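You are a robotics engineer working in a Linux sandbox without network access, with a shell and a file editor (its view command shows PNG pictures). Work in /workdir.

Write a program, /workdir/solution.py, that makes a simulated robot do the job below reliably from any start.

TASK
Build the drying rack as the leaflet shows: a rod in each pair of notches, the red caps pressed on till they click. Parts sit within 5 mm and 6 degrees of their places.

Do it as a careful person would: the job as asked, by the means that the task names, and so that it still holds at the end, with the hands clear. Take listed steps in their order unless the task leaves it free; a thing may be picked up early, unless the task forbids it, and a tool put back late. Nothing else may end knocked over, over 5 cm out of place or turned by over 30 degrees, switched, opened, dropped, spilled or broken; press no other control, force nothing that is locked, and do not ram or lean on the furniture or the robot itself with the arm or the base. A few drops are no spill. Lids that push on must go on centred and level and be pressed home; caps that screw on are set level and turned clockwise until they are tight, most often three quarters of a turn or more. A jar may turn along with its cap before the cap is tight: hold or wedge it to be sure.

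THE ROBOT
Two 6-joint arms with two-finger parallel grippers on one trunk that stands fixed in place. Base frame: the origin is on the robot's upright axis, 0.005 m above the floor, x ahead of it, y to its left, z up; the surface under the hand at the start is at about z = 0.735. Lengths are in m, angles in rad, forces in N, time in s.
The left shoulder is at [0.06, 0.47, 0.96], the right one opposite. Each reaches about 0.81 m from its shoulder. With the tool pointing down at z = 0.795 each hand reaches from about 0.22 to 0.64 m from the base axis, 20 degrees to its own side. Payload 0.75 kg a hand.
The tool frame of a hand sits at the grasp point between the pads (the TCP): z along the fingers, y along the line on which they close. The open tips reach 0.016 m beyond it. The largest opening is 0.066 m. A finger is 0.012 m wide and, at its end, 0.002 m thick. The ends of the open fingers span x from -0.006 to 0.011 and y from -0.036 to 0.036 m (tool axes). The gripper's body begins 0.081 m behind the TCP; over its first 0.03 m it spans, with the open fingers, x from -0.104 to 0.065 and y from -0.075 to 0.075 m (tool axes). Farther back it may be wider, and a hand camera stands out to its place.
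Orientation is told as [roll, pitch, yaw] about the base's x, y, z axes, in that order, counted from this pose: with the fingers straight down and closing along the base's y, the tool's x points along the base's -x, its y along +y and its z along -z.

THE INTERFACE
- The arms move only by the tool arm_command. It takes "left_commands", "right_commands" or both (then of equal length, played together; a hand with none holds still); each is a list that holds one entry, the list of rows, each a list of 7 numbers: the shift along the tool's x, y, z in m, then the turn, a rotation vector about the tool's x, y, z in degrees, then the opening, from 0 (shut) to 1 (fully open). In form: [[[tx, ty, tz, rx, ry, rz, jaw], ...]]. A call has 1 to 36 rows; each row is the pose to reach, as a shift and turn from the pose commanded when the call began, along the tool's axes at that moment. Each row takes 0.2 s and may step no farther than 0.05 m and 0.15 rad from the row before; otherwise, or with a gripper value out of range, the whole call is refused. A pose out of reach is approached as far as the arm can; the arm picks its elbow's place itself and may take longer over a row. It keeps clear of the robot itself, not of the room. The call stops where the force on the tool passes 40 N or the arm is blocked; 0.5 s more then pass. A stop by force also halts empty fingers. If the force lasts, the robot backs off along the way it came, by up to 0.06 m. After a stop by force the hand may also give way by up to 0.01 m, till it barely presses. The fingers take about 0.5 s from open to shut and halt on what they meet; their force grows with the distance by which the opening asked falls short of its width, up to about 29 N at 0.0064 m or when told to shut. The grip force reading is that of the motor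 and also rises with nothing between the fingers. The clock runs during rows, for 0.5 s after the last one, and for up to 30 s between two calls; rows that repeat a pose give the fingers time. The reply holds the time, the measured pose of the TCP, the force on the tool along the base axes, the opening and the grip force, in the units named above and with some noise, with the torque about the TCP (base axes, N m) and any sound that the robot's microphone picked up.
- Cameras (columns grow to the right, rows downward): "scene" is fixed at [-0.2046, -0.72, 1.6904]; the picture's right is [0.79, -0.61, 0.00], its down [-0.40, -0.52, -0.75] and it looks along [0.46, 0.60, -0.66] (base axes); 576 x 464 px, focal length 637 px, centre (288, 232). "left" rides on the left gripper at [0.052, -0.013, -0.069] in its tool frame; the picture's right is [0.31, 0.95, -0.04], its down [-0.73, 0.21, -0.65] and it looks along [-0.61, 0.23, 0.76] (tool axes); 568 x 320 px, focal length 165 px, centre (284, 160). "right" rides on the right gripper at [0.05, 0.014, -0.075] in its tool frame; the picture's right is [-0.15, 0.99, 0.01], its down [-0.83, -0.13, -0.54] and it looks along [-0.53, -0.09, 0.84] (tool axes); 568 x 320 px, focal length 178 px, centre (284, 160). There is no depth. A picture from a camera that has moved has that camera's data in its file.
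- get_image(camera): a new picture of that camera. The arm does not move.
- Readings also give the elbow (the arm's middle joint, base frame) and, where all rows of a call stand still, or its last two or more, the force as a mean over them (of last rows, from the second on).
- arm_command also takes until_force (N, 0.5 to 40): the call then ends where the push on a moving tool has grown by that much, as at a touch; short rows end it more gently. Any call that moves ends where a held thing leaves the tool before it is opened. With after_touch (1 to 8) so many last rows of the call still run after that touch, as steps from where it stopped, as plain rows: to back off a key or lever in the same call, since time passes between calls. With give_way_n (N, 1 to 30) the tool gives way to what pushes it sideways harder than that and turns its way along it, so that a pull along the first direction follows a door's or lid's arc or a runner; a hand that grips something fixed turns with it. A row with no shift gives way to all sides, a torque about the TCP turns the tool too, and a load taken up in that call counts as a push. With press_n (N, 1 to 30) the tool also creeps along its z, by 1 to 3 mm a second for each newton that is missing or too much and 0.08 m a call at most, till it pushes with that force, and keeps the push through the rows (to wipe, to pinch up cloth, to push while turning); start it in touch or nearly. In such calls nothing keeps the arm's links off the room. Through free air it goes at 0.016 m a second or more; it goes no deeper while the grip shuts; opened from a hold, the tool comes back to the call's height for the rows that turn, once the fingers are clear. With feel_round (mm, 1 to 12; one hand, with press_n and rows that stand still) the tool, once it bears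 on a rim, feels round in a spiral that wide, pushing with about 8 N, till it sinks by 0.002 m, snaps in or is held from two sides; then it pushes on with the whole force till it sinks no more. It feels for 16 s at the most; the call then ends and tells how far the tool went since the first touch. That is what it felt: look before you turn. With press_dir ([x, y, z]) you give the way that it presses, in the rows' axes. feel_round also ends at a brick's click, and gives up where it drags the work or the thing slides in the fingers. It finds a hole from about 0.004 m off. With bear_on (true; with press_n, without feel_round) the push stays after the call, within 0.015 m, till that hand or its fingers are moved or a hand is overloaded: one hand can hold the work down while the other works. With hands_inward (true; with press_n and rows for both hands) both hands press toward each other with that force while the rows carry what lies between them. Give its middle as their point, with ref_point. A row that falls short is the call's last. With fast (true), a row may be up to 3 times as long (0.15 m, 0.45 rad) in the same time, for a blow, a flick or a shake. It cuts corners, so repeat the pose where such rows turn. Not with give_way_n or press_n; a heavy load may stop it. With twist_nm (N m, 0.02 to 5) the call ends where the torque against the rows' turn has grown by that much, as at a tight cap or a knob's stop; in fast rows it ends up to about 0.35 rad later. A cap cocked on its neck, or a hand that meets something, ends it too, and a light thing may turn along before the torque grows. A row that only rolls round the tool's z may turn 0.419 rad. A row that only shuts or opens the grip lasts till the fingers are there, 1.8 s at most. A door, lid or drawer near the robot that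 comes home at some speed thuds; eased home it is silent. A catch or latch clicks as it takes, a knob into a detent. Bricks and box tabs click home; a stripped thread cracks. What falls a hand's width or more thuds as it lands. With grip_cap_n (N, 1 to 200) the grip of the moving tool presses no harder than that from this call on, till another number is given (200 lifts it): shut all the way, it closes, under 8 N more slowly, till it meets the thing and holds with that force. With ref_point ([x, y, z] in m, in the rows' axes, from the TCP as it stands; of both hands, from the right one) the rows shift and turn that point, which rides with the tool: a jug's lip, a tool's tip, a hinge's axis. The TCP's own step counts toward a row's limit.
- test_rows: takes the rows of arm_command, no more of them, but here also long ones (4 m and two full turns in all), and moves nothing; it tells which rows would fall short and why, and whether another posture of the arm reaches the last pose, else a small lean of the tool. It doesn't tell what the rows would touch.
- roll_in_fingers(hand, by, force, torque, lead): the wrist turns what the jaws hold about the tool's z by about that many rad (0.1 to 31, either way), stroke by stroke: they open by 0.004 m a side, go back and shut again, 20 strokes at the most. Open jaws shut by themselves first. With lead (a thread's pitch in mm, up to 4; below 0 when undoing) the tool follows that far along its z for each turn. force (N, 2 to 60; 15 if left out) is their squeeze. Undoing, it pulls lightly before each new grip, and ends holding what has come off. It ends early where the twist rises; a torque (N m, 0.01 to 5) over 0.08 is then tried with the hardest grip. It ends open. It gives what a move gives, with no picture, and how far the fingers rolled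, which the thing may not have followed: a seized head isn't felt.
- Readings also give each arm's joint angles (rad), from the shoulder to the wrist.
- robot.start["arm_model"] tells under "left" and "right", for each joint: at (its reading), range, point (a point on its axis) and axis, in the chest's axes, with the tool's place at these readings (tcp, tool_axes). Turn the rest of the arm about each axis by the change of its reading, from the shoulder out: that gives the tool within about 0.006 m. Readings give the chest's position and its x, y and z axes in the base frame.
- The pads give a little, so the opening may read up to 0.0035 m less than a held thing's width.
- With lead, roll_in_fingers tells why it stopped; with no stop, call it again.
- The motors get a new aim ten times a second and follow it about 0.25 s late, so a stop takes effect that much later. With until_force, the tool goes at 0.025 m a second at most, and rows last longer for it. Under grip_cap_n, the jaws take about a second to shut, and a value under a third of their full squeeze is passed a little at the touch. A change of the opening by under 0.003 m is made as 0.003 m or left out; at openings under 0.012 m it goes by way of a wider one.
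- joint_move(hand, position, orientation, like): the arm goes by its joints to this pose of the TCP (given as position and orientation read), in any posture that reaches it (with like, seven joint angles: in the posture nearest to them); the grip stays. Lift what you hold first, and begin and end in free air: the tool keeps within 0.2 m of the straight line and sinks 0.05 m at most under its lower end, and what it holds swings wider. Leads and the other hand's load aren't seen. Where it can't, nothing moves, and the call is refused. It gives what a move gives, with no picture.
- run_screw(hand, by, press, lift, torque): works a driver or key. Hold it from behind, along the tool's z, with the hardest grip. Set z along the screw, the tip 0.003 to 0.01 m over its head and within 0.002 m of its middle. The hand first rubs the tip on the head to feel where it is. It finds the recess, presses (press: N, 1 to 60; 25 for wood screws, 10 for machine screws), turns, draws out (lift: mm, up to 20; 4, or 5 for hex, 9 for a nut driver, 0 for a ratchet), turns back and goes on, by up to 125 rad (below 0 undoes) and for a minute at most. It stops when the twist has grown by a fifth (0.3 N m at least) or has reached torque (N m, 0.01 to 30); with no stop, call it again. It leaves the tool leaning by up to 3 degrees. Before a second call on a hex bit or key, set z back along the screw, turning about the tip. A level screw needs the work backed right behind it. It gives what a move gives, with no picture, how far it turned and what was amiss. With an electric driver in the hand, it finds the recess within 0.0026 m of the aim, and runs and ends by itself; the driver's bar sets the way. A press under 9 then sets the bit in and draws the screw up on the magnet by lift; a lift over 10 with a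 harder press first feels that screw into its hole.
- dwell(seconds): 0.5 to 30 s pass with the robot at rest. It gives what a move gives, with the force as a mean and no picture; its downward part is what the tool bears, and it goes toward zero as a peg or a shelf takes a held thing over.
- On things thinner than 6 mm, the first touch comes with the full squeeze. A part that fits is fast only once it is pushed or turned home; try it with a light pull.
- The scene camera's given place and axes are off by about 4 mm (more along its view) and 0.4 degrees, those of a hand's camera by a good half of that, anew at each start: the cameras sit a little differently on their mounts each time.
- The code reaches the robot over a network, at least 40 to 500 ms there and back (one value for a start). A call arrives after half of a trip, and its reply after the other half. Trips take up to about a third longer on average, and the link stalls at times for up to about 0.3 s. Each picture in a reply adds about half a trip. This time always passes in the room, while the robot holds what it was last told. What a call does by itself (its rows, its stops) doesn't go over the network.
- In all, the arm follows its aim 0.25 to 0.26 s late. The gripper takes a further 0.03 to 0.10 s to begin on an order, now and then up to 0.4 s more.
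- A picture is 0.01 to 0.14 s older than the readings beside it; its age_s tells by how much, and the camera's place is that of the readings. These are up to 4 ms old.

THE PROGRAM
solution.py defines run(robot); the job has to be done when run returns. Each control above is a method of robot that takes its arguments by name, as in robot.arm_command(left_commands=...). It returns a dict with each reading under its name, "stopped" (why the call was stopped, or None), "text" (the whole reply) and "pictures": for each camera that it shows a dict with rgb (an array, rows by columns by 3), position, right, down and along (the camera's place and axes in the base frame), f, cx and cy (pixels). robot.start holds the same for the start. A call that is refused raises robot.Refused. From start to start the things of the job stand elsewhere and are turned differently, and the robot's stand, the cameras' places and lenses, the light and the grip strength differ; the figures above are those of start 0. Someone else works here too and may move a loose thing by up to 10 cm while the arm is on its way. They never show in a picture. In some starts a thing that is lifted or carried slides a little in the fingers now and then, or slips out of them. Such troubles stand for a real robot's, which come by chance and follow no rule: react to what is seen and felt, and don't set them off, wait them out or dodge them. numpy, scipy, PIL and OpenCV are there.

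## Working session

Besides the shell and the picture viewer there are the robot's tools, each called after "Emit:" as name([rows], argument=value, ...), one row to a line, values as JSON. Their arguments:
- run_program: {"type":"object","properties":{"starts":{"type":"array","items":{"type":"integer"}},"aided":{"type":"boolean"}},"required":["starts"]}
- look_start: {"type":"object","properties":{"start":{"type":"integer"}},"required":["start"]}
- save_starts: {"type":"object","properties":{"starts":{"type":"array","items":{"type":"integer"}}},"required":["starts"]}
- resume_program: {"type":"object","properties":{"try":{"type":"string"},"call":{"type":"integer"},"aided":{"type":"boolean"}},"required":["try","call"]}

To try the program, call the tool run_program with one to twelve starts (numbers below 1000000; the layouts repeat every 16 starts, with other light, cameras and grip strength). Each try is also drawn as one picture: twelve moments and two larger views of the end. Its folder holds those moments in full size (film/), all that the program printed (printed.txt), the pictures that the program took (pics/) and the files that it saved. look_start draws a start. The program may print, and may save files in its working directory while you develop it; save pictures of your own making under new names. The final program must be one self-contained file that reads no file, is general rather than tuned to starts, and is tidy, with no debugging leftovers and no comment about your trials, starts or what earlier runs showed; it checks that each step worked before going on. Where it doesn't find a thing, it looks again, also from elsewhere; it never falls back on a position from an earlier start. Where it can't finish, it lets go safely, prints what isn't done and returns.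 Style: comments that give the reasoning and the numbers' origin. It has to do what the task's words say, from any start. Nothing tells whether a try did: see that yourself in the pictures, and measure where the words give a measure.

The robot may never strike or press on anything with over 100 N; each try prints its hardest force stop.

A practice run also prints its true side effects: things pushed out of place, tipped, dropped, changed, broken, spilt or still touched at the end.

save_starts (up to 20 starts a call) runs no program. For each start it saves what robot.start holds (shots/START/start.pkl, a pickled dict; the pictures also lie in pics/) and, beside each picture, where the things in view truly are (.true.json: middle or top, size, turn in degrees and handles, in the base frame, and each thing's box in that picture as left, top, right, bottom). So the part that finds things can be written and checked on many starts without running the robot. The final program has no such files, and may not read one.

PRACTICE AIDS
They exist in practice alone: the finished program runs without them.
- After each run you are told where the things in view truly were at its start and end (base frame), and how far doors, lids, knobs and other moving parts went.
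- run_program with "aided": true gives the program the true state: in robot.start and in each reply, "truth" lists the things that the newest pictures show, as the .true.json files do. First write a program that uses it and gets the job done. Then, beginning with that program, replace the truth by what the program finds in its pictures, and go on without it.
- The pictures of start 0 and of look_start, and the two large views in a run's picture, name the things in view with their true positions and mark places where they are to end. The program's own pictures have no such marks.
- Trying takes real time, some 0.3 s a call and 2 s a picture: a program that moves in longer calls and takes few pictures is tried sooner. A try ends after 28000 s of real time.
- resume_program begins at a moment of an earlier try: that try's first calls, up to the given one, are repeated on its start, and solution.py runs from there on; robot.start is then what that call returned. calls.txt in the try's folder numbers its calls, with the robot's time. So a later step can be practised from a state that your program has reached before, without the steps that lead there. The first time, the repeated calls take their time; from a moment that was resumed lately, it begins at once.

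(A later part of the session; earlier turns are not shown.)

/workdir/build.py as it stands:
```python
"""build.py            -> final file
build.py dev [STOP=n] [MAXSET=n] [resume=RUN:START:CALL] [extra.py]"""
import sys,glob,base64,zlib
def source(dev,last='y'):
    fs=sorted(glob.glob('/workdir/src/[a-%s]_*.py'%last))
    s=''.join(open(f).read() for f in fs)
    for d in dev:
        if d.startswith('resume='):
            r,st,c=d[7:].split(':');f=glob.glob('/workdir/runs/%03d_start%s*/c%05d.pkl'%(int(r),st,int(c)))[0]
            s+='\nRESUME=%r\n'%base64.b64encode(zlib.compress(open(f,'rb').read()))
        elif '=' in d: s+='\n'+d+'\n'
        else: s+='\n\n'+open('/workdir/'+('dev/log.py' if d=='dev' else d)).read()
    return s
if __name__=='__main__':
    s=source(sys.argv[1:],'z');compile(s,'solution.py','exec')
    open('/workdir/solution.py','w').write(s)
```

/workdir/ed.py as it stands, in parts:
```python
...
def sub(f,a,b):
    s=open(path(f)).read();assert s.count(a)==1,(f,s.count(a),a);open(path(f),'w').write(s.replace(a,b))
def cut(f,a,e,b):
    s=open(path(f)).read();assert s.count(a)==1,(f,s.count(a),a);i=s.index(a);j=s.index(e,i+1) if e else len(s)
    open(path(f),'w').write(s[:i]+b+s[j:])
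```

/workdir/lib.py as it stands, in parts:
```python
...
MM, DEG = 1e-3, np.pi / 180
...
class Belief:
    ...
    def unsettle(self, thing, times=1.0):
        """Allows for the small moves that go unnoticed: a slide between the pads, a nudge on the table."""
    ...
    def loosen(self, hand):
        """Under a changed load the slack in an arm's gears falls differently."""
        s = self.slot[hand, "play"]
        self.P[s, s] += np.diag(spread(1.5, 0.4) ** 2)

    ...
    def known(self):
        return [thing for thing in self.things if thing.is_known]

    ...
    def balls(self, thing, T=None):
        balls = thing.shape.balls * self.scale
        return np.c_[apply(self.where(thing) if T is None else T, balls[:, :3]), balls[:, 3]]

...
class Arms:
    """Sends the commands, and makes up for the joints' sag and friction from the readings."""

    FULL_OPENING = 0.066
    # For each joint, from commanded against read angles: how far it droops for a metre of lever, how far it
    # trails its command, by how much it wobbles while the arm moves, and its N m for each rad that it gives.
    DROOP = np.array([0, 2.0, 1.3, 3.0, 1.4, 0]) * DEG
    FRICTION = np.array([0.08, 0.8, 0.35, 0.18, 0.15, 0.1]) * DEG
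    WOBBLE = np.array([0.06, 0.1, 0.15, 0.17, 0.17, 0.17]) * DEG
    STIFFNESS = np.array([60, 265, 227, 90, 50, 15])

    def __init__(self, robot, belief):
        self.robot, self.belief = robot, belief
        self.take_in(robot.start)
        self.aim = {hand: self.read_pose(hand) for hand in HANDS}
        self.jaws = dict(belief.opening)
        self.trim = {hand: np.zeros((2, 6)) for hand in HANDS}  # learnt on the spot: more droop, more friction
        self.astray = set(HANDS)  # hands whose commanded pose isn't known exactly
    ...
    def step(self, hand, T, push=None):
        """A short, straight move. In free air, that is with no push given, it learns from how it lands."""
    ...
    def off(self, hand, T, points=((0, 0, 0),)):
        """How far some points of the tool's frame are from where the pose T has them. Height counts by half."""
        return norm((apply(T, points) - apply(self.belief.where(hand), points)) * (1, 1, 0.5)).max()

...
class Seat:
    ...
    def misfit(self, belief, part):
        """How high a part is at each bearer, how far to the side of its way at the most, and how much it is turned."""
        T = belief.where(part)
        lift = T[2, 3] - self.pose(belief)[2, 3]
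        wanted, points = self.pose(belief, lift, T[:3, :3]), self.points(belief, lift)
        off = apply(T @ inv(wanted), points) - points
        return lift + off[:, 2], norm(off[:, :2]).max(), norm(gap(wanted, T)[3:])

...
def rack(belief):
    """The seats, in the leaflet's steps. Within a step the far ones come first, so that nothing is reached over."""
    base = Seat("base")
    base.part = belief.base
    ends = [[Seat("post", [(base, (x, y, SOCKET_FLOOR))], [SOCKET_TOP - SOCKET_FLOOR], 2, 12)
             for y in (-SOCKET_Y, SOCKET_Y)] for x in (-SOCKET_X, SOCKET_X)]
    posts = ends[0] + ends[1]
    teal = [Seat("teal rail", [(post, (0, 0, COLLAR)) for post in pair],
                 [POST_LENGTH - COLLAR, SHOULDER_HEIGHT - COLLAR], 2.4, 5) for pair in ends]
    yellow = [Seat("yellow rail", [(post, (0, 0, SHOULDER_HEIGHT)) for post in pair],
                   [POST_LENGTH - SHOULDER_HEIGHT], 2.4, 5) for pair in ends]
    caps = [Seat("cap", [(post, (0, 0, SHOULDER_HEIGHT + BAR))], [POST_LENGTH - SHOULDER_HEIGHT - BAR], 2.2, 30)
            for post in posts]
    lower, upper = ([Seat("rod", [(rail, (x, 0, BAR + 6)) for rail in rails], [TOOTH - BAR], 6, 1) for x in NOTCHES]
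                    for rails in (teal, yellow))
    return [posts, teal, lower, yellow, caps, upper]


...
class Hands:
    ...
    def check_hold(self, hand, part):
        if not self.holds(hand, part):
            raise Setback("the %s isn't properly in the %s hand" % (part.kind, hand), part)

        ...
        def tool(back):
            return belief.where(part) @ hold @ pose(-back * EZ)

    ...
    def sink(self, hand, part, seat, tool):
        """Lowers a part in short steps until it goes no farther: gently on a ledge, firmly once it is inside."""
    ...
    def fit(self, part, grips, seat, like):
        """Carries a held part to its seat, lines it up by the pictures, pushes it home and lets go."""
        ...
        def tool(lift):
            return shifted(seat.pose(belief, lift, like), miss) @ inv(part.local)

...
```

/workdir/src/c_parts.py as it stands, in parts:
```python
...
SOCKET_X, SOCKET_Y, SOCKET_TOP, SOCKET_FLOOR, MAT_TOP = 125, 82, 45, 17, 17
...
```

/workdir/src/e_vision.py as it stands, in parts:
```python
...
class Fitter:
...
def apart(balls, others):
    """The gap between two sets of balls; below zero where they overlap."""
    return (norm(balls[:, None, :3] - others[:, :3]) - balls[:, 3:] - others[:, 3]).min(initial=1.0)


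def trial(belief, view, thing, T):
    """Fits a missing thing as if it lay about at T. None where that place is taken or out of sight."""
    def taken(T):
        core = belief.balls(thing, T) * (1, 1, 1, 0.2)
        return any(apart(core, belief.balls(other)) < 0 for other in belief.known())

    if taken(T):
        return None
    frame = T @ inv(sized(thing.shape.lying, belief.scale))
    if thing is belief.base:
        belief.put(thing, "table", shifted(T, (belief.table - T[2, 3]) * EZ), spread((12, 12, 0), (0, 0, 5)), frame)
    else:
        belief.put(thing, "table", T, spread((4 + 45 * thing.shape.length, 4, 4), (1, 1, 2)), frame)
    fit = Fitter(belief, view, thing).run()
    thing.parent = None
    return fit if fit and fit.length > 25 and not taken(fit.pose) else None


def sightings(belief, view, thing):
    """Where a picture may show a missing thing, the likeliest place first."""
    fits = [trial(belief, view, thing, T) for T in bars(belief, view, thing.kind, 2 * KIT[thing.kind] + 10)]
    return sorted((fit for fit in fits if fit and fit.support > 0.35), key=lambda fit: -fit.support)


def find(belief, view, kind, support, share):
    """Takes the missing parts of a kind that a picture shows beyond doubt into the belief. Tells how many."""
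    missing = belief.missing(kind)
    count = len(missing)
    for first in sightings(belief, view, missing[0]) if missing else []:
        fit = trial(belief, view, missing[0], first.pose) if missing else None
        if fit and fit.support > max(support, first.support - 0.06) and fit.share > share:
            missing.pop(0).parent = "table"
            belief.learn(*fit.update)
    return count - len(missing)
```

```bash
cd /workdir && cat src/j_hands.py src/k_job.py
```

```text
# ---------------------------------------------------------------- handling

class Hands:
    """Takes parts up, passes them over and sets them in, with a look before and after each move that matters."""

    NEAR = 0.023  # back from the grip by this much, the fingertips are just clear of a part

    def __init__(self, belief, arms, eyes):
        self.belief, self.arms, self.eyes = belief, arms, eyes

    def holds(self, hand, part):
        """The pads give, so that the opening reads up to 3.5 mm less than the part is wide."""
        return -0.0055 < self.belief.opening[hand] - part.shape.width * self.belief.scale < 0.002

    def check_hold(self, hand, part):
        if not self.holds(hand, part):
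            raise Setback("the %s isn't properly in the %s hand" % (part.kind, hand), part)

    def back_off(self, hand, opening):
        """Opens just enough, and leaves along the fingers."""
        self.arms.ease(hand)
        self.arms.grip(hand, opening)
        self.belief.loosen(hand)
        T = self.belief.where(hand)
        for back in (self.NEAR, STANDOFF):
            self.arms.step(hand, T @ pose(-back * EZ), 0)

    def take(self, hand, part, grips, hold):
        """Closes a hand on a part that lies somewhere or is held out by the other hand."""
        belief, arms = self.belief, self.arms

        def tool(back):
            return belief.where(part) @ hold @ pose(-back * EZ)

        wide = Room(belief, hand).gaps(inverse(hand, tool(STANDOFF)), Arms.FULL_OPENING)[0] > 0.012
        arms.grip(hand, Arms.FULL_OPENING if wide else grips.opening)
        arms.travel(hand, tool(STANDOFF))
        belief.unsettle(part)
        for _ in range(2):
            if not self.eyes.look(hand, [part]):
                raise Setback("the %s isn't where it was seen" % part.kind, part)
            arms.grip(hand, grips.opening)
            arms.settle(hand, tool(self.NEAR), 1.3 * MM, [PAD], 4)
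        try:
            arms.settle(hand, tool(0), MM, [PAD], 3)
            if arms.off(hand, tool(0), [PAD]) > 3 * MM:
                raise Setback("the fingers don't get round the %s" % part.kind)
            arms.grip(hand, 0)
            self.check_hold(hand, part)
        except Setback:
            self.back_off(hand, grips.opening)
            raise
        # Closing has centred the part and squared it between the pads.
        slip = gap(pose(PAD), inv(belief.where(hand)) @ tool(0) @ pose(PAD)) * (1, 0, 1, 0, 1, 0)
        T = belief.where(hand) @ advanced(pose(PAD), slip) @ pose(-PAD) @ inv(hold)
        belief.put(part, hand, T, spread((1.5, 0.8, 1.5), (0.6, 1.2, 0.6)), belief.where(hand))

    def pick(self, hand, part, grips, hold):
        self.eyes.stand_aside(OTHER[hand])
        self.take(hand, part, grips, hold)
        T = self.belief.where(hand)
        for by in way_out(self.belief, part):
            self.arms.step(hand, shifted(T, by))
        self.check_hold(hand, part)

    def pass_over(self, part, grips, offer, hold):
        giver = part.parent
        self.eyes.stand_aside(OTHER[giver])
        self.arms.travel(giver, offer)
        self.check_hold(giver, part)
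        self.belief.unsettle(part)
        for camera in ("scene", giver):
            self.eyes.look(camera, [part])
        self.take(OTHER[giver], part, grips, hold)
        self.back_off(giver, grips.opening + 0.008)

    def measure(self, part, seat, accuracy, cameras):
        """Looks, from more sides if need be, until it is known to within accuracy how a part stands to its seat."""
        belief, seen = self.belief, set()
        things = list(dict.fromkeys([belief.base, *seat.bearers, part]))
        for views_left in (3, 2, 1, 0):
            for camera in cameras:
                seen |= self.eyes.look(camera, things)
            lift = np.clip(seat.misfit(belief, part)[0].mean(), 0, seat.hover)
            doubts = [(*np.linalg.eigh(belief.uncertainty(part, bearer, point)), point)
                      for bearer, point in zip(seat.bearers, seat.points(belief, min(lift, seat.ledges[0])))]
            variances, axes, worst = max(doubts, key=lambda doubt: doubt[0][2])
            unseen = [thing for thing in (part, *seat.bearers) if thing not in seen]
            if not views_left or not unseen and variances[2] < (accuracy * (1.6 - 0.2 * views_left)) ** 2:
                break
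            hand = min((hand for hand in HANDS if not belief.on(hand)), key=lambda hand: norm(worst - SHOULDER[hand]))
            spots = np.r_[seat.points(belief, seat.ledges[0] if part.kind == "post" else min(lift, seat.ledges[0])),
                          [worst] * (len(doubts) - 1) or np.zeros((0, 3))]
            points = np.r_[(spots + np.linspace(-0.01, 0.03, 5)[:, None, None] * EZ).reshape(-1, 3),
                           belief.landmarks(part)[::3]]
            found = self.eyes.vantage(hand, points, things, 0.11, lambda q, sight: -0.3 * abs(sight @ axes[:, 2]))
            cameras = [hand] if found else []
        if unseen:
            raise Setback("the %s isn't where it should be" % unseen[0].kind, unseen[0])

    def sink(self, hand, part, seat, tool):
        """Lowers a part in short steps until it goes no farther: gently on a ledge, firmly once it is inside."""
        belief, push = self.belief, 0.0
        height = seat.misfit(belief, part)[0].mean()
        for _ in range(45):
            inside = height < seat.ledges[-1] - 3 * MM
            most = seat.force if inside else min(seat.force, 3)
            stride = np.clip(abs(height - np.r_[seat.ledges, 0]).min() - 2 * MM, 3 * MM, 14 * MM)
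            self.arms.step(hand, tool(height - stride), min(push, most))
            self.check_hold(hand, part)
            height, before = seat.misfit(belief, part)[0].mean(), height
            if height < -0.0005 * seat.force - (0.02 if seat.kind == "post" else 0):
                break
            if before - height > 1.5 * MM:
                push *= 0.6 if height > 0.012 else 1
            elif push >= most:
                break
            else:
                push = 1.7 * push + 1.5

    def fit(self, part, grips, seat, like):
        """Carries a held part to its seat, lines it up by the pictures, pushes it home and lets go."""
        belief, arms, hand = self.belief, self.arms, part.parent
        miss = np.zeros(3)

        def tool(lift):
            return shifted(seat.pose(belief, lift, like), miss) @ inv(part.local)

        def line_up(lift):
            mouths = apply(inv(tool(lift)), seat.points(belief, lift))
            arms.settle(hand, tool(lift), 0.4 * seat.leeway, mouths)

        self.eyes.stand_aside(OTHER[hand])
        arms.travel(hand, tool(seat.hover))
        belief.bound_for[hand] = inverse(hand, np.array([tool(seat.hover / 2), tool(0), tool(0) @ pose(-STANDOFF * EZ)]))
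        for thing in {part, belief.base, *seat.bearers}:
            belief.unsettle(thing)
        self.measure(part, seat, 0.35 * seat.leeway, ("scene", hand))
        lift = seat.ledges[0] + 0.005
        for attempt in range(6):
            line_up(lift)
            belief.unsettle(part, 0.3)
            self.measure(part, seat, 0.3 * seat.leeway, HANDS if seat.leeway < 0.004 else ("scene", hand))
            line_up(lift)
            self.sink(hand, part, seat, tool)
            arms.ease(hand)
            belief.loosen(hand)
            for thing in {part, belief.base, *seat.bearers}:
                belief.unsettle(thing, 0.7)
            self.measure(part, seat, 1.5 * MM, HANDS if seat.leeway < 0.004 else ("scene", hand))
            heights, aside, _ = seat.misfit(belief, part)
            if heights.mean() < 3 * MM and aside < max(3 * MM, 0.6 * seat.leeway):
                break
            # What the pictures get wrong they get wrong again, so each new try is aimed a little differently.
            miss = np.r_[DICE.normal(size=2), 0] * 0.3 * MM * attempt
            lift = min([ledge for ledge in seat.ledges if ledge > heights.max() - 0.006], default=seat.ledges[0]) + 0.005
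            arms.step(hand, shifted(belief.where(hand), (lift - heights.min()) * EZ), 0)
        else:
            raise Setback("the %s doesn't go in" % part.kind)
        T = belief.where(part)
        self.back_off(hand, grips.opening)
        belief.put(part, belief.base, advanced(T, gap(T, seat.pose(belief, 0, T[:3, :3])) / 2), spread((2, 2, 3), 1.5))
        seat.part, belief.bound_for[hand] = part, []
        if not part.shape.is_round and T[:3, 0] @ seat.pose(belief)[:3, 0] < 0:
            belief.put(part, belief.base, belief.where(part) @ grips.twins[1], spread((2, 2, 3), 1.5))


# ---------------------------------------------------------------- the job

class Job:
    def __init__(self, robot):
        self.belief = Belief()
        self.arms = Arms(robot, self.belief)
        self.eyes = Eyes(robot, self.belief, self.arms)
        self.hands = Hands(self.belief, self.arms, self.eyes)
        self.steps = rack(self.belief)
        self.seats = [seat for step in self.steps for seat in step]
        self.grips = {}
        self.trays = np.zeros((0, 2))  # where parts lay at first

    def survey(self):
        belief = self.belief
        self.eyes.calibrate()
        for kind in list(KIT)[1:]:
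            self.eyes.seek(kind, thorough=False)
        self.grips = {kind: Grips(belief, kind) for kind in list(KIT)[1:]}
        self.trays = np.concatenate([self.trays] + [belief.balls(part)[:, :2] for part in belief.on("table")])

    def next_seat(self):
        for step in self.steps:
            seats = [seat for seat in step if not seat.done]
            if seats:
                return max(seats, key=lambda seat: (seat.part is not None, seat.pose(self.belief)[0, 3]))
        return None

    def choose(self, seat):
        """A loose part for the seat: the one in hand, else the nearest, and after setbacks the others in turn."""
        belief = self.belief
        loose = [part for part in belief.known() if part.kind == seat.kind and all(s.part is not part for s in self.seats)]
        if not loose:
            self.eyes.overview()
            self.eyes.seek(seat.kind, thorough=True)
            raise Setback("a %s had to be searched for" % seat.kind)
        loose.sort(key=lambda part: min(norm(belief.middle(part) - shoulder) for shoulder in SHOULDER.values()))
        return next((part for part in loose if part.parent != "table"), loose[seat.setbacks // 2 % len(loose)])

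    def stopover(self, plan):
        """A cap is too small for two hands. It is set down on the mat or the bare table, where both reach it."""
        belief, part = self.belief, plan.part
        B = belief.where(belief.base)
        spots = DICE.uniform((-220, -220, 0), (220, 220, 0), (1500, 3))
        on_mat, off_base = np.all(abs(spots) < (90, 72, 1), 1), np.any(abs(spots) > (180, 135, 1), 1)
        spots[on_mat, 2] = MAT_TOP
        world = apply(B, spots * MM * belief.scale)
        edges = ConvexHull(np.r_[self.trays, belief.balls(belief.base)[:, :2]]).equations  # there is table at least here
        bare = (world[:, :2] @ edges[:, :2].T + edges[:, 2]).max(1) < -0.005
        bare &= cKDTree(self.trays).query(world[:, :2])[0] > 0.06
        others = np.concatenate([belief.balls(other) for other in belief.known() if other is not part])
        free = cKDTree(others[:, :2]).query(world[:, :2])[0] > 0.035
        reach = np.max([norm(world - shoulder) for shoulder in SHOULDER.values()], 0)
        order = [i for i in np.argsort(reach) if free[i] and (on_mat[i] or off_base[i] and bare[i])]
        choices = []
        for i in order[:30:6]:
            seat = Seat(part.kind, [(self.seats[0].mates[0][0], spots[i])])
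            there = Plan(belief, plan.grips, part, seat)
            cost = there.setting()[0] if part.parent in HANDS else there.picking()[0]
            choices.append((cost + plan.picking(seat.pose(belief))[0], seat))
        cost, seat = min(choices, key=lambda choice: choice[0], default=(np.inf, None))
        if cost == np.inf:
            raise Setback("no way to bring the %s to its place" % part.kind)
        return seat

    def bring(self, part, seat):
        grips = self.grips[part.kind]
        plan = Plan(self.belief, grips, part, seat)
        for _ in range(8):
            if part.parent not in HANDS:
                cost, hand, hold = plan.picking()
                if cost < np.inf:
                    self.hands.pick(hand, part, grips, hold)
                    continue
            else:
                cost, like = plan.setting()
                if plan.passing().min() < cost:
                    self.hands.pass_over(part, grips, *plan.meeting())
                    continue
                if cost < np.inf:
                    return self.hands.fit(part, grips, seat, like)
            self.bring(part, self.stopover(plan))
        raise Setback("no hold that sets the %s in" % part.kind)

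    def fill(self, seat):
        if not seat.part:
            self.bring(self.choose(seat), seat)
        self.hands.measure(seat.part, seat, 1.2 * MM, (*HANDS, "scene"))
        seat.done = seat.holds_home(self.belief, seat.part)
        if not seat.done:
            seat.part = None
            raise Setback("the %s isn't home" % seat.kind)

    def forget(self, thing):
        thing.parent = None
        for seat in self.seats:
            if seat.part is thing or seat.part and None in seat.bearers:
                seat.part, seat.done = None, False

    def get_clear(self, hand):
        """After a setback: gives up a part that is gone, and moves off whatever the hand is close to."""
        belief, arms = self.belief, self.arms
        belief.bound_for[hand] = []
        for part in belief.on(hand):
            if not self.hands.holds(hand, part):
                self.forget(part)
        if hand in arms.astray:
            arms.anchor(hand)
        if not belief.on(hand) and not arms.jaws[hand]:
            arms.grip(hand, max(0.03, belief.opening[hand] + 0.01))
        room = Room(belief, hand)
        for _ in range(7):
            T = belief.where(hand)
            ways = np.array([shifted(T, 0.02 * EZ)] + [T @ pose(-0.02 * EZ)] * (not belief.on(hand)))
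            q = inverse(hand, shifted(ways, -belief[hand, "stand"]))
            if room.gaps(belief.posture(hand))[0] > 0.012 or not in_range(q, 0).any():
                break
            arms.step(hand, ways[(room.gaps(q) + in_range(q, 0)).argmax()], 0)

    def take_stock(self, suspects):
        """Checks everything in the scene camera, looks closely at what is in doubt, and searches for what is gone."""
        belief, eyes = self.belief, self.eyes
        for hand in HANDS:
            self.get_clear(hand)
        view = eyes.overview()
        belief.unsettle(belief.base, 3)
        if any(fit.support < eyes.TRUSTED for fit in eyes.study(view, [belief.base]).values()):
            eyes.find_base()
        fits = eyes.study(eyes.last["scene"], belief.known()[1:])
        for thing in belief.known()[1:]:
            if thing.parent not in HANDS and (thing in suspects or thing in fits and fits[thing].support < eyes.TRUSTED):
                belief.unsettle(thing, 2)
                view = eyes.close_view(belief.landmarks(thing), [thing], 0.8)
                if view and any(fit.support < 0.55 for fit in eyes.study(view, [thing]).values()):
                    self.forget(thing)
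        for kind in list(KIT)[1:]:
            eyes.seek(kind, thorough=False)

    def work(self):
        """Fills seat after seat. Gives the reason why it had to give up, or None."""
        setback = None
        for _ in range(60):
            seat = self.seats[0]
            try:
                if not self.grips:
                    self.survey()
                elif setback:
                    self.take_stock(setback.args[1:])
                while seat := self.next_seat():
                    self.fill(seat)
                return None
            except (Setback, self.arms.robot.Refused) as error:
                setback = error
                print("Trying again:", error.args[0])
                seat.setbacks += 1
                if seat.setbacks > 12:
                    break
        return setback.args[0]
```

```bash
cd /workdir && cat dev/log.py off.py ov.py ed.py t_plan.py
```

```text
import pickle as _pk, time as _tm, copy as _cp, sys as _sys
np.set_printoptions(precision=2, suppress=True, linewidth=200)
class _D: pass
D = _D(); D.n = 0; D.calls = []; D.t = 0; D.f = open('log.txt', 'w'); D.t0 = _tm.time(); D.c = 0
def L(*a):
    print('[%4d %5.0f]' % (D.c, D.t), *a, file=D.f, flush=True)
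def state(b):
    ix = {t: i for i, t in enumerate(b.things)}
    return dict(x=b.x.copy(), P=b.P.copy(), reading=dict(b.reading), opening=dict(b.opening), mount=dict(b.mount), leaflet=b.leaflet,
                things=[(ix.get(t.parent, t.parent), t.local, {k: v for k, v in vars(t).items() if k not in ('parent', 'local')}) for t in b.things],
                extra={k: v for k, v in vars(b).items() if k in ('trays',)})
def restore(b, s):
    b.x, b.P, b.leaflet = s['x'].copy(), s['P'].copy(), s['leaflet']
    b.reading, b.opening, b.mount = dict(s['reading']), dict(s['opening']), dict(s['mount'])
    vars(b).update(s.get('extra', {}))
    for h in HANDS: b.limbs[h] = limbs(b.mount[h][:3, 3])
    for t, (p, l, e) in zip(b.things, s['things']):
        t.parent, t.local = b.things[p] if isinstance(p, int) else p, l
        vars(t).update(e)
class Spy:
    def __init__(s, r): s.r = r; s.start = r.start; s.Refused = r.Refused
    def __getattr__(s, name):
        def f(**k):
            r = getattr(s.r, name)(**k); D.c += 1
            if name == 'get_image':
                p = r['pictures'][k['camera']]; D.pic = {a: p[a] for a in p.keys()}
            elif 't' in r:
                D.t = r['t']
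                if r['stopped'] or 'reach' in r['text'] or 'sound' in r['text'] or 'press_n' in k or 'short' in r['text']:
                    L('TEXT', name, ' | '.join(l for l in r['text'].split('\n') if not l.startswith(('left_', 'right_', 'chest', 't:')))[:500])
            return r
        return f
_snap = Eyes.snap
def snap(self, camera):
    v = _snap(self, camera); D.n += 1; v.id = D.n
    p = dict(D.pic); p['rgb'] = cv2.imencode('.png', np.array(p['rgb']))[1]
    import zlib
    open('v%04d.pkl' % D.n, 'wb').write(zlib.compress(_pk.dumps((camera, p, state(self.belief))), 1))
    return v
Eyes.snap = snap
_study = Eyes.study
def study(self, view, things):
    b = self.belief
    before = {t: b.relative(view.camera, t)[0] for t in things}
    fits = _study(self, view, things)
    o = ''
    for t, f in fits.items():
        g = gap(before[t], b.relative(view.camera, t)[0])
        o += ' %s%d %.2f/%d(%.1f,%.1f)' % (t.kind[:4], b.things.index(t), f.support, f.length, norm(g[:3]) / MM, norm(g[3:]) / DEG)
    L('  see v%d %s' % (getattr(view, 'id', 0), view.camera), o)
    return fits
Eyes.study = study
_send = Arms.send
def send(self, hand, poses, **o):
    try: _send(self, hand, poses, **o)
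    finally:
        r = self.reply
        D.calls.append((hand, _sys._getframe(2).f_code.co_name, len(poses), inverse(hand, poses[-1]), self.belief.reading[hand].copy(), self.trim[hand].copy(), list(r[hand + '_wrist_force']) + list(r[hand + '_moment']), D.t, D.c, r[hand + '_opening']))
Arms.send = send
def finish():
    _pk.dump(D.calls, open('calls.pkl', 'wb')); print('calls', D.c, 't', D.t, 'wall %.0f' % (_tm.time() - D.t0), 'cpu %.0f' % _tm.process_time(), 'pics', D.n)
def wrap_(cls, name, before=None, after=None):
    f = getattr(cls, name)
    def g(self, *a, **k):
        if before: before(self, *a, **k)
        try: r = f(self, *a, **k)
        except Setback as e:
            if not hasattr(e, 'logged'): e.logged = 1; L('SETBACK in', name, e.args[0])
            raise
        if after: after(r, self, *a, **k)
        return r
    setattr(cls, name, g)
def nm(b, t): return '%s%d' % (t.kind[:4], b.things.index(t))
def descr(H): return 'at%s z%s x%s' % ((apply(H, [PAD])[0] / MM).round().astype(int), H[:3, 2].round(1), H[:3, 0].round(1))
def f1(v): return '[' + ' '.join('%.1f' % x for x in np.ravel(v)) + ']'
def _stepped(r, s, hand, T, push=None):
    L('    step', hand[0], 'z%.1f' % ((s.belief.where(hand)[2, 3] - s.belief.table) / MM), 'off', f1(gap(s.belief.where(hand), T) / spread(1, 1)), '' if push is None else 'push %.1f' % push, 'F', f1(s.reply[hand + '_wrist_force']), 'o%.1f' % (s.belief.opening[hand] / MM))
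wrap_(Arms, 'step', None, _stepped)
wrap_(Arms, 'travel', None, lambda r, s, hand, T: L('   travel', hand[0], _sys._getframe(2).f_code.co_name, f1(T[:3, 3] * 100), 'q', f1(s.belief.reading[hand]), 'off %.1f' % (norm(gap(s.belief.where(hand), T)[:3]) / MM)))
wrap_(Hands, 'take', lambda s, hand, part, grips, hold: L(' TAKE', hand, nm(s.belief, part), descr(hold), 'toolz', f1((s.belief.where(part) @ hold)[:3, 2])),
      lambda r, s, hand, part, grips, hold: L('  took o%.1f' % (s.belief.opening[hand] / MM), 'grip', s.arms.reply[hand + '_grip_force']))
wrap_(Hands, 'fit', lambda s, part, grips, seat, like: L(' FIT', part.parent, nm(s.belief, part)))
def _measured(r, s, part, seat, *a):
    b = s.belief; h, aside, turn = seat.misfit(b, part)
    L('  measured', nm(b, part), 'h', f1(h / MM), 'aside %.1f turn %.1f' % (aside / MM, turn / DEG), 'sd', f1([np.sqrt(np.diag(b.uncertainty(part, m, p))) / MM for m, p in zip(seat.bearers, seat.points(b, seat.ledges[0]))]), descr(inv(part.local)) if part.parent in HANDS else '')
wrap_(Hands, 'measure', None, _measured)
wrap_(Eyes, 'seek', None, lambda r, s, kind, thorough: L(' SEEK', kind, thorough, 'missing', len(s.belief.missing(kind))) if s.belief.missing(kind) or thorough else 0)
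def _fill(j, seat):
    b = j.belief; ix = {t: i for i, t in enumerate(b.things)}; a = j.arms
    L('SEAT', j.seats.index(seat), seat.kind, f1(seat.pose(b)[:3, 3] * 100), 'base', f1(b.where(b.base)[:3, 3] / MM), '%.1f' % (heading(b.where(b.base)[:3, 0]) / DEG), 'scale %.4f' % b.scale)
    _pk.dump(dict(b=state(b), seats=[(ix.get(s.part), s.done, s.setbacks) for s in j.seats], trays=j.trays, arms=(a.aim, a.jaws, a.trim, a.astray), c=D.c, n=D.n), open('c%05d.pkl' % D.c, 'wb'))
    if sum(s.done for s in j.seats) >= STOP or sum(s.setbacks for s in j.seats) > MAXSET: raise StopIteration
wrap_(Job, 'fill', _fill)
wrap_(Job, 'take_stock', lambda j, s: L('STOCK'))
wrap_(Job, 'survey')
wrap_(Job, 'forget', lambda j, t: L(' FORGET', nm(j.belief, t)))
STOP, MAXSET, RESUME = 99, 99, None
def run(robot):
    import traceback, base64, zlib
    robot = Spy(robot); j = Job(robot)
    if RESUME:
        s = _pk.loads(zlib.decompress(base64.b64decode(RESUME))); b = j.belief; restore(b, s['b']); a = j.arms
        a.aim, a.jaws, a.trim, a.astray = s['arms']; j.trays = s['trays']; D.c += s['c']; D.n = s['n']; a.take_in(robot.start)
        for seat, (p, d, n) in zip(j.seats, s['seats']): seat.part, seat.done, seat.setbacks = None if p is None else b.things[p], d, 0
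        j.grips = {kind: Grips(b, kind) for kind in list(KIT)[1:]}
    try: print('gave up:', j.work())
    except StopIteration: pass
    except Exception: L(traceback.format_exc()); print(traceback.format_exc()[-700:])
    print('done', sum(s.done for s in j.seats)); finish()
import build
open('/workdir/lib.py','w').write(build.source([]))
import lib
from lib import *
from mont import mont
from tr import truth,start
import pickle,time,sys,glob
np.set_printoptions(precision=2,suppress=True,linewidth=200)
def rd(r,h): return pose(r[h+'_position'],Rotation.from_euler('xyz',r[h+'_orientation']).as_matrix()@np.diag([-1.,1,-1]))
def fresh(S):
    b=Belief();V={c:View(c,S['pictures'][c]) for c in('scene','left','right')}
    b.mount['scene']=V['scene'].given
    for h in HANDS:
        T=rd(S,h);b.mount[h]=inv(T)@V[h].given;b.read(h,inverse(h,T));b.opening[h]=S[h+'_opening'];b.limbs[h]=limbs(b.mount[h][:3,3])
    return b,V
def overlay(b,v,z=2,things=None,arms=False):
    im=cv2.resize(v.rgb[:,:,::-1],None,fx=z,fy=z,interpolation=cv2.INTER_CUBIC)
    for t in things or b.known():
        f=Fitter(b,v,t)
        if f.choose_visible():
            for u in (f.samples()[0]+.5)*z-.5: cv2.circle(im,(int(round(u[0])),int(round(u[1]))),1 if z>3 else 0,(255,0,200),-1)
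    if arms:
        C=b.camera(v.camera)[0]
        for h in HANDS:
            L=[shifted(T,b[h,'stand']) for T in forward(h,b.posture(h))]
            for l in b.limbs[h]:
                if h==v.camera and not l.finger: continue
                P=apply(inv(C)@l.frame(L,b.opening[h]),l.skin);P=P[P[:,2]>.005]
                if len(P)>2: cv2.polylines(im,[cv2.convexHull(((v.project(P)+.5)*z).astype(np.int32))],True,(0,255,0))
    return im
import zlib
_src=open('/workdir/dev/log.py').read();exec(_src[_src.index('def state'):_src.index('class Spy')])
def rundir(r):
    if '/' in str(r): return r
    a=str(r).split(':');return sorted(glob.glob('/workdir/runs/%s_start%s'%(('%03d'%int(a[0]),a[1]) if len(a)>1 else ('*',a[0]))))[-1]
def load(r,n):
    c,p,s=pickle.loads(zlib.decompress(open('%s/v%04d.pkl'%(rundir(r),n),'rb').read()))
    p['rgb']=cv2.imdecode(p['rgb'],1);b=Belief();restore(b,s);v=View(c,p);v.id=n
    return b,v
def label(im,t): cv2.putText(im,str(t),(5,18),0,.6,(0,255,0),2);return im
def job(r,c=None):
    f=sorted(glob.glob(rundir(r)+'/c[0-9]*.pkl'));f=f[-1] if c is None else [x for x in f if int(x[-9:-4])<=c][-1]
    s=pickle.load(open(f,'rb'));j=Job.__new__(Job);b=j.belief=Belief();restore(b,s['b']);j.steps=rack(b);j.seats=sum(j.steps,[]);j.trays=s['trays']
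    for seat,(p,d,n) in zip(j.seats,s['seats']): seat.part,seat.done=None if p is None else b.things[p],d
    j.grips={k:Grips(b,k) for k in list(KIT)[1:]}
    return j,b
"""ov.py RUN:START cols zoom ids... : overlays of belief before each picture (suffix f: after a fit)"""
from off import *
ims=[]
for a in sys.argv[4:]:
    b,v=load(sys.argv[1],int(a.rstrip('fr')))
    if a[-1]=='f':
        for t in b.known():
            f=Fitter(b,v,t).run()
            if f and f.support>.42: b.learn(*f.update)
    z=float(sys.argv[3])
    im=cv2.resize(v.rgb[:,:,::-1],None,fx=z,fy=z,interpolation=cv2.INTER_CUBIC) if a[-1]=='r' else overlay(b,v,z)
    ims.append(label(im if v.camera=='scene' else im[:int(240*z)],a+v.camera))
mont(ims,'tmp/a.png',int(sys.argv[2]))
"""from ed import *: sub(file, old, new) / cut(file, start, end, new)"""
import glob
def path(f): return f if '.' in f else glob.glob('/workdir/src/%s_*.py'%f)[0]
def sub(f,a,b):
    s=open(path(f)).read();assert s.count(a)==1,(f,s.count(a),a);open(path(f),'w').write(s.replace(a,b))
def cut(f,a,e,b):
    s=open(path(f)).read();assert s.count(a)==1,(f,s.count(a),a);i=s.index(a);j=s.index(e,i+1) if e else len(s)
    open(path(f),'w').write(s[:i]+b+s[j:])
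"""feasibility of all plans from the true layouts"""
from off import *
def world(s):
    b,V=fresh(start(s));T=truth(s);tb=[t for t in T if 'base' in t['name']][0];k=tb['size'][0]/.29
    b.x[b.slot['scale']]=np.log(k);b.x[b.slot['table']]=tb['foot_top_z'][0]-.738;z=spread(.1,.01)
    for t in T:
        kind=[n for n in KIT if all(w in t['name'].split() for w in n.split())][0];th=b.missing(kind)[0];R=rot(t['yaw']*DEG*EZ);c=np.array(t['centre'])
        if kind in('post','rod'): R=R@rot(90*DEG*EX)*1;R=R@rot(np.pi*EX) if kind=='post' else R;P=pose(c-(kind=='post')*.098*k*R[:,2],R)
        else:
            if 'rail' in kind: R=R@rot(90*DEG*EZ)
            P=pose([*c[:2],t['foot_top_z'][0]],R)
        b.put(th,'table',P,z)
    rods=sorted([t for t in b.known() if t.kind=='rod'],key=lambda t:b.middle(t)[1])
    b.put(b.missing('rod')[0],'table',shifted(b.where(rods[-1]),b.middle(rods[-1])-b.middle(rods[-2])),z)
    ps=sorted([t for t in b.known() if t.kind=='post' or 'rail' in t.kind],key=lambda t:b.middle(t)[0]);a,e=b.middle(ps[0]),b.middle(ps[-1]);n=np.cross(unit((e-a)*[1,1,0]),EZ)
    for f in (0,.4,.75,1): p=a+f*(e-a)+n*.125*k;b.put(b.missing('cap')[0],'table',pose([*p[:2],b.table+.005]),z)
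    return b
def descr(H):
    return 'at%s z%s x%s'%((apply(H,[PAD])[0]/MM).round().astype(int),H[:3,2].round(1),H[:3,0].round(1))
if __name__=='__main__':
  for s in map(int,sys.argv[1:]):
    b=world(s);j=Job.__new__(Job);j.belief=b;j.steps=rack(b);j.seats=sum(j.steps,[]);t0=time.time()
    j.grips={k:Grips(b,k) for k in list(KIT)[1:]};j.trays=np.concatenate([b.balls(p)[:,:2] for p in b.on('table')]);o='%d %s'%(s,b.where(b.base)[:2,3]);last=None
    while (seat:=j.next_seat()):
        part=j.choose(seat);g=j.grips[part.kind];p=Plan(b,g,part,seat);c,h,H=p.picking();w=h[0]
        if c==np.inf and part.kind=='cap':
            try: st=j.stopover(p);b.put(part,'table',st.pose(b),spread(0,0));c,h,H=p.picking();w='_'+h[0]
            except Setback: pass
        if c<np.inf:
            part.parent,part.local=h,inv(H)
            while p.passing().min()<p.setting()[0]:
                try: X,H=p.meeting()
                except Setback: w+='!';break
                h=OTHER[h];part.parent,part.local=h,inv(H);w+=h[0]
            if 'rail' in part.kind: w+='(%s%d)'%('side' if abs(H[2,1])>.5 else 'top',apply(H,[PAD])[0,0]/MM)
            if 'post' in part.kind: w+='(%d%s)'%(apply(H,[PAD])[0,2]/MM,'v^'[int(H[2,0]>0)])
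        o+=(' | ' if part.kind!=last else ' ')+'%s%.1f'%(w,c);last=part.kind
        b.put(part,b.base,seat.pose(b),spread(0,0));seat.part=part;seat.done=True
    print(o,'%.0fs'%(time.time()-t0),flush=True)
```

View /workdir/start0/pics/000_scene.png

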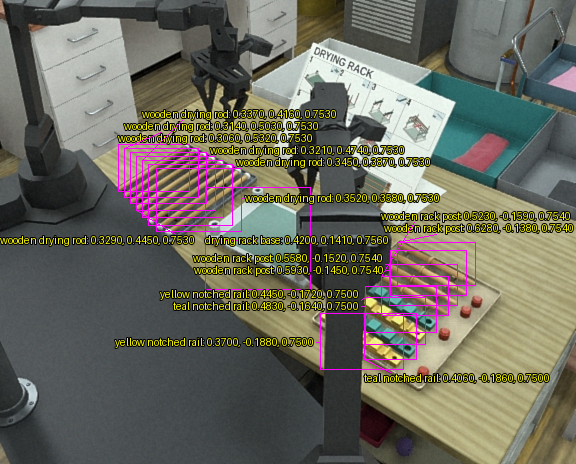

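```bash
cd /workdir && cat > /tmp/e1.py <<'EOF'
from ed import *
sub('e','''    def taken(T):
        core = belief.balls(thing, T) * (1, 1, 1, 0.2)
        return any(apart(core, belief.balls(other)) < 0 for other in belief.known())

    if taken(T):
''','''    def taken(T, share):
        core = belief.balls(thing, T) * (1, 1, 1, share)
        return any(apart(core, belief.balls(other)) < 0 for other in belief.known())

    if taken(T, 0.2):
''')
sub('e','''and not taken(fit.pose) else None''','''and not taken(fit.pose, 0.6) else None''')
sub('e','''    return sorted((fit for fit in fits if fit and fit.support > 0.35), key=lambda fit: -fit.support)''',
'''    return sorted((fit for fit in fits if fit and fit.support > 0.35), key=lambda fit: -fit.support - fit.weakest)''')
sub('e','''first.support - 0.06) and fit.share > share:''','''first.support - 0.06) and fit.weakest > 0.28 and fit.share > share:''')
sub('f','''np.array([60, 265, 227, 90, 50, 15])''','''np.array([1000, 250, 250, 70, 120, 10])''')
sub('f','''Height counts by half."""''','''Height counts less."""''')
sub('f','''(1, 1, 0.5)).max()''','''(1, 1, 0.35)).max()''')
sub('h','''[SOCKET_TOP - SOCKET_FLOOR], 2, 12)''','''[SOCKET_TOP - SOCKET_FLOOR], 2, 9)''')
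cut('j','''    def sink(self''','''    def fit(self''','''    def sink(self, hand, part, seat, tool):
        """Lowers a part in short steps until it goes no farther: gently on a ledge or at home, firmly in between."""
        belief, push = self.belief, 0.0
        height = seat.misfit(belief, part)[0].mean()
        for _ in range(45):
            most = seat.force if 2 * MM < height < seat.ledges[-1] - 3 * MM else min(seat.force, 3)
            stride = np.clip(abs(height - np.r_[seat.ledges, 0]).min() - 2 * MM, 3 * MM, 14 * MM)
            self.arms.step(hand, tool(height - stride), min(push, most))
            self.check_hold(hand, part)
            height, before = seat.misfit(belief, part)[0].mean(), height
            if height < -5 * MM:
                break
            if before - height > 1.5 * MM:
                push *= 0.6 if height > 0.012 else 1
            elif push >= most:
                break
            else:
                push = 1.7 * push + 1.5

''')
sub('j','''            belief.loosen(hand)
            for thing in {part, belief.base, *seat.bearers}:
                belief.unsettle(thing, 0.7)
''','''            for thing in {part, belief.base, *seat.bearers}:
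                belief.unsettle(thing, 0.4)
''')
sub('h','''2.2, 30)''','''2.2, 9)''')
EOF
python /tmp/e1.py 2>&1 || (cp /tmp/e1.py . && python e1.py && rm e1.py); python build.py dev MAXSET=4
```

```text
(no output)
```

Emit:
run_program(starts=[3,12,32])

```text
start 3: the program ran to its end; ended at 947 s after 489 calls; force stops 0; side effects: none; picture: runs/012_start3/film.png
truly, at the start (base frame, m): drying rack base middle [0.481, -0.098, 0.772], turned -97.0 degrees; wooden rack post middle [0.631, -0.426, 0.769], turned 174.0 degrees; wooden rack post middle [0.591, -0.422, 0.769], turned 174.0 degrees; wooden rack post middle [0.551, -0.417, 0.769], turned 174.0 degrees; wooden rack post middle [0.511, -0.413, 0.769], turned 174.0 degrees; teal notched rail middle [0.467, -0.405, 0.765], turned 174.0 degrees; teal notched rail middle [0.424, -0.4, 0.765], turned -6.0 degrees; wooden drying rod middle [0.536, 0.343, 0.768], turned 86.0 degrees; wooden drying rod middle [0.534, 0.309, 0.768], turned -94.0 degrees; wooden drying rod middle [0.532, 0.275, 0.768], turned -94.0 degrees; wooden drying rod middle [0.529, 0.241, 0.768], turned -94.0 degrees; yellow notched rail middle [0.337, -0.403, 0.765], turned 178.0 degrees; yellow notched rail middle [0.38, -0.404, 0.765], turned -4.0 degrees; wooden drying rod middle [0.527, 0.208, 0.768], turned -94.0 degrees; wooden drying rod middle [0.525, 0.174, 0.768], turned -94.0 degrees; wooden drying rod middle [0.522, 0.14, 0.768], turned -94.0 degrees
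truly, at the end (base frame, m): drying rack base middle [0.481, -0.098, 0.772], turned -97.0 degrees; wooden rack post middle [0.411, 0.045, 0.87], turned 78.0 degrees; wooden rack post middle [0.552, -0.24, 0.87], turned -40.0 degrees; wooden rack post middle [0.584, 0.023, 0.87], turned 52.0 degrees; wooden rack post middle [0.379, -0.219, 0.87], turned -60.0 degrees; teal notched rail middle [0.466, -0.229, 0.873], turned -97.0 degrees; teal notched rail middle [0.497, 0.033, 0.873], turned -97.0 degrees; wooden drying rod middle [0.539, -0.098, 0.885], turned -3.0 degrees; wooden drying rod middle [0.534, 0.309, 0.768], turned -94.0 degrees; wooden drying rod middle [0.532, 0.275, 0.768], turned -94.0 degrees; wooden drying rod middle [0.529, 0.241, 0.768], turned -94.0 degrees; yellow notched rail middle [0.339, -0.402, 0.765], turned 177.0 degrees; yellow notched rail middle [0.383, -0.403, 0.765], turned -4.0 degrees; wooden drying rod middle [0.527, 0.208, 0.768], turned -94.0 degrees; wooden drying rod middle [0.525, 0.174, 0.768], turned -94.0 degrees; wooden drying rod middle [0.522, 0.14, 0.768], turned -94.0 degrees
Trying again: no free way for the left arm
Trying again: a post had to be searched for
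Trying again: no free way for the left arm
Trying again: the rod isn't home
Trying again: no free way for the left arm
Trying again: no free way for the left arm
Trying again: no free way for the left arm
Trying again: no free way for the left arm
done 6
calls 489 t 946.1 wall 1043 cpu 198 pics 156

start 12: the program ran to its end; ended at 265 s after 134 calls; force stops 0; side effects: none; picture: runs/012_start12/film.png
truly, at the start (base frame, m): drying rack base middle [0.524, 0.003, 0.765], turned -98.0 degrees; wooden rack post middle [0.649, -0.287, 0.762], turned 177.0 degrees; wooden rack post middle [0.611, -0.285, 0.762], turned 177.0 degrees; wooden rack post middle [0.574, -0.283, 0.762], turned 177.0 degrees; wooden rack post middle [0.536, -0.281, 0.762], turned 177.0 degrees; teal notched rail middle [0.494, -0.276, 0.758], turned 177.0 degrees; teal notched rail middle [0.453, -0.274, 0.758], turned 0.0 degrees; wooden drying rod middle [0.56, 0.441, 0.761], turned 86.0 degrees; wooden drying rod middle [0.558, 0.409, 0.761], turned -94.0 degrees; wooden drying rod middle [0.556, 0.377, 0.761], turned -94.0 degrees; wooden drying rod middle [0.553, 0.346, 0.761], turned -94.0 degrees; yellow notched rail middle [0.371, -0.269, 0.758], turned -5.0 degrees; yellow notched rail middle [0.412, -0.272, 0.758], turned 177.0 degrees; wooden drying rod middle [0.551, 0.314, 0.761], turned -94.0 degrees; wooden drying rod middle [0.549, 0.282, 0.761], turned -94.0 degrees; wooden drying rod middle [0.546, 0.25, 0.761], turned -94.0 degrees
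truly, at the end (base frame, m): drying rack base middle [0.524, 0.003, 0.765], turned -98.0 degrees; wooden rack post middle [0.649, -0.287, 0.762], turned 177.0 degrees; wooden rack post middle [0.611, -0.285, 0.762], turned 177.0 degrees; wooden rack post middle [0.574, -0.283, 0.762], turned 177.0 degrees; wooden rack post middle [0.623, 0.115, 0.857], turned 175.0 degrees; teal notched rail middle [0.494, -0.276, 0.758], turned 177.0 degrees; teal notched rail middle [0.453, -0.274, 0.758], turned 0.0 degrees; wooden drying rod middle [0.56, 0.441, 0.761], turned 86.0 degrees; wooden drying rod middle [0.558, 0.409, 0.761], turned -94.0 degrees; wooden drying rod middle [0.556, 0.377, 0.761], turned -94.0 degrees; wooden drying rod middle [0.553, 0.346, 0.761], turned -94.0 degrees; yellow notched rail middle [0.371, -0.269, 0.758], turned -5.0 degrees; yellow notched rail middle [0.412, -0.272, 0.758], turned 177.0 degrees; wooden drying rod middle [0.551, 0.314, 0.761], turned -94.0 degrees; wooden drying rod middle [0.549, 0.282, 0.761], turned -94.0 degrees; wooden drying rod middle [0.546, 0.25, 0.761], turned -94.0 degrees
Trying again: no free way for the left arm
Trying again: no free way for the left arm
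Trying again: no free way for the left arm
Trying again: no free way for the left arm
Trying again: no free way for the left arm
Trying again: no free way for the left arm
Trying again: no free way for the left arm
Trying again: no free way for the left arm
Trying again: no free way for the left arm
Trying again: no free way for the left arm
Trying again: no free way for the left arm
Trying again: no free way for the left arm
Trying again: no free way for the left arm
Trying again: no free way for the left arm
gave up: no free way for the left arm
done 1
calls 134 t 263.8 wall 308 cpu 109 pics 46

start 32: the program ran to its end; ended at 580 s after 249 calls; force stops 0; side effects: none; picture: runs/012_start32/film.png
truly, at the start (base frame, m): drying rack base middle [0.42, 0.141, 0.756], turned -74.0 degrees; wooden rack post middle [0.628, -0.138, 0.754], turned -168.0 degrees; wooden rack post middle [0.593, -0.145, 0.754], turned -168.0 degrees; wooden rack post middle [0.558, -0.152, 0.754], turned -168.0 degrees; wooden rack post middle [0.523, -0.159, 0.754], turned -168.0 degrees; teal notched rail middle [0.483, -0.164, 0.75], turned -168.0 degrees; teal notched rail middle [0.406, -0.186, 0.75], turned -169.0 degrees; wooden drying rod middle [0.306, 0.532, 0.753], turned 105.0 degrees; wooden drying rod middle [0.314, 0.503, 0.753], turned -75.0 degrees; wooden drying rod middle [0.321, 0.474, 0.753], turned -75.0 degrees; wooden drying rod middle [0.329, 0.445, 0.753], turned -75.0 degrees; yellow notched rail middle [0.37, -0.188, 0.75], turned -168.0 degrees; yellow notched rail middle [0.445, -0.172, 0.75], turned -168.0 degrees; wooden drying rod middle [0.337, 0.416, 0.753], turned -75.0 degrees; wooden drying rod middle [0.345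, 0.387, 0.753], turned -75.0 degrees; wooden drying rod middle [0.352, 0.358, 0.753], turned -75.0 degrees
truly, at the end (base frame, m): drying rack base middle [0.42, 0.141, 0.756], turned -74.0 degrees; wooden rack post middle [0.63, -0.137, 0.754], turned -169.0 degrees; wooden rack post middle [0.461, 0.275, 0.843], turned -154.0 degrees; wooden rack post middle [0.526, 0.049, 0.843], turned 57.0 degrees; wooden rack post middle [0.379, 0.007, 0.843], turned 89.0 degrees; teal notched rail middle [0.484, -0.164, 0.75], turned -168.0 degrees; teal notched rail middle [0.407, -0.186, 0.75], turned -169.0 degrees; wooden drying rod middle [0.306, 0.532, 0.753], turned 105.0 degrees; wooden drying rod middle [0.314, 0.503, 0.753], turned -75.0 degrees; wooden drying rod middle [0.321, 0.474, 0.753], turned -75.0 degrees; wooden drying rod middle [0.329, 0.445, 0.753], turned -75.0 degrees; yellow notched rail middle [0.371, -0.187, 0.75], turned -169.0 degrees; yellow notched rail middle [0.446, -0.172, 0.75], turned -169.0 degrees; wooden drying rod middle [0.337, 0.416, 0.753], turned -75.0 degrees; wooden drying rod middle [0.345, 0.387, 0.753], turned -75.0 degrees; wooden drying rod middle [0.352, 0.358, 0.753], turned -75.0 degrees
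Trying again: no way to bring the post to its place
Trying again: no way to bring the post to its place
Trying again: no way to bring the post to its place
Trying again: no way to bring the post to its place
Trying again: no way to bring the post to its place
done 3
calls 249 t 556.8 wall 634 cpu 147 pics 81
```

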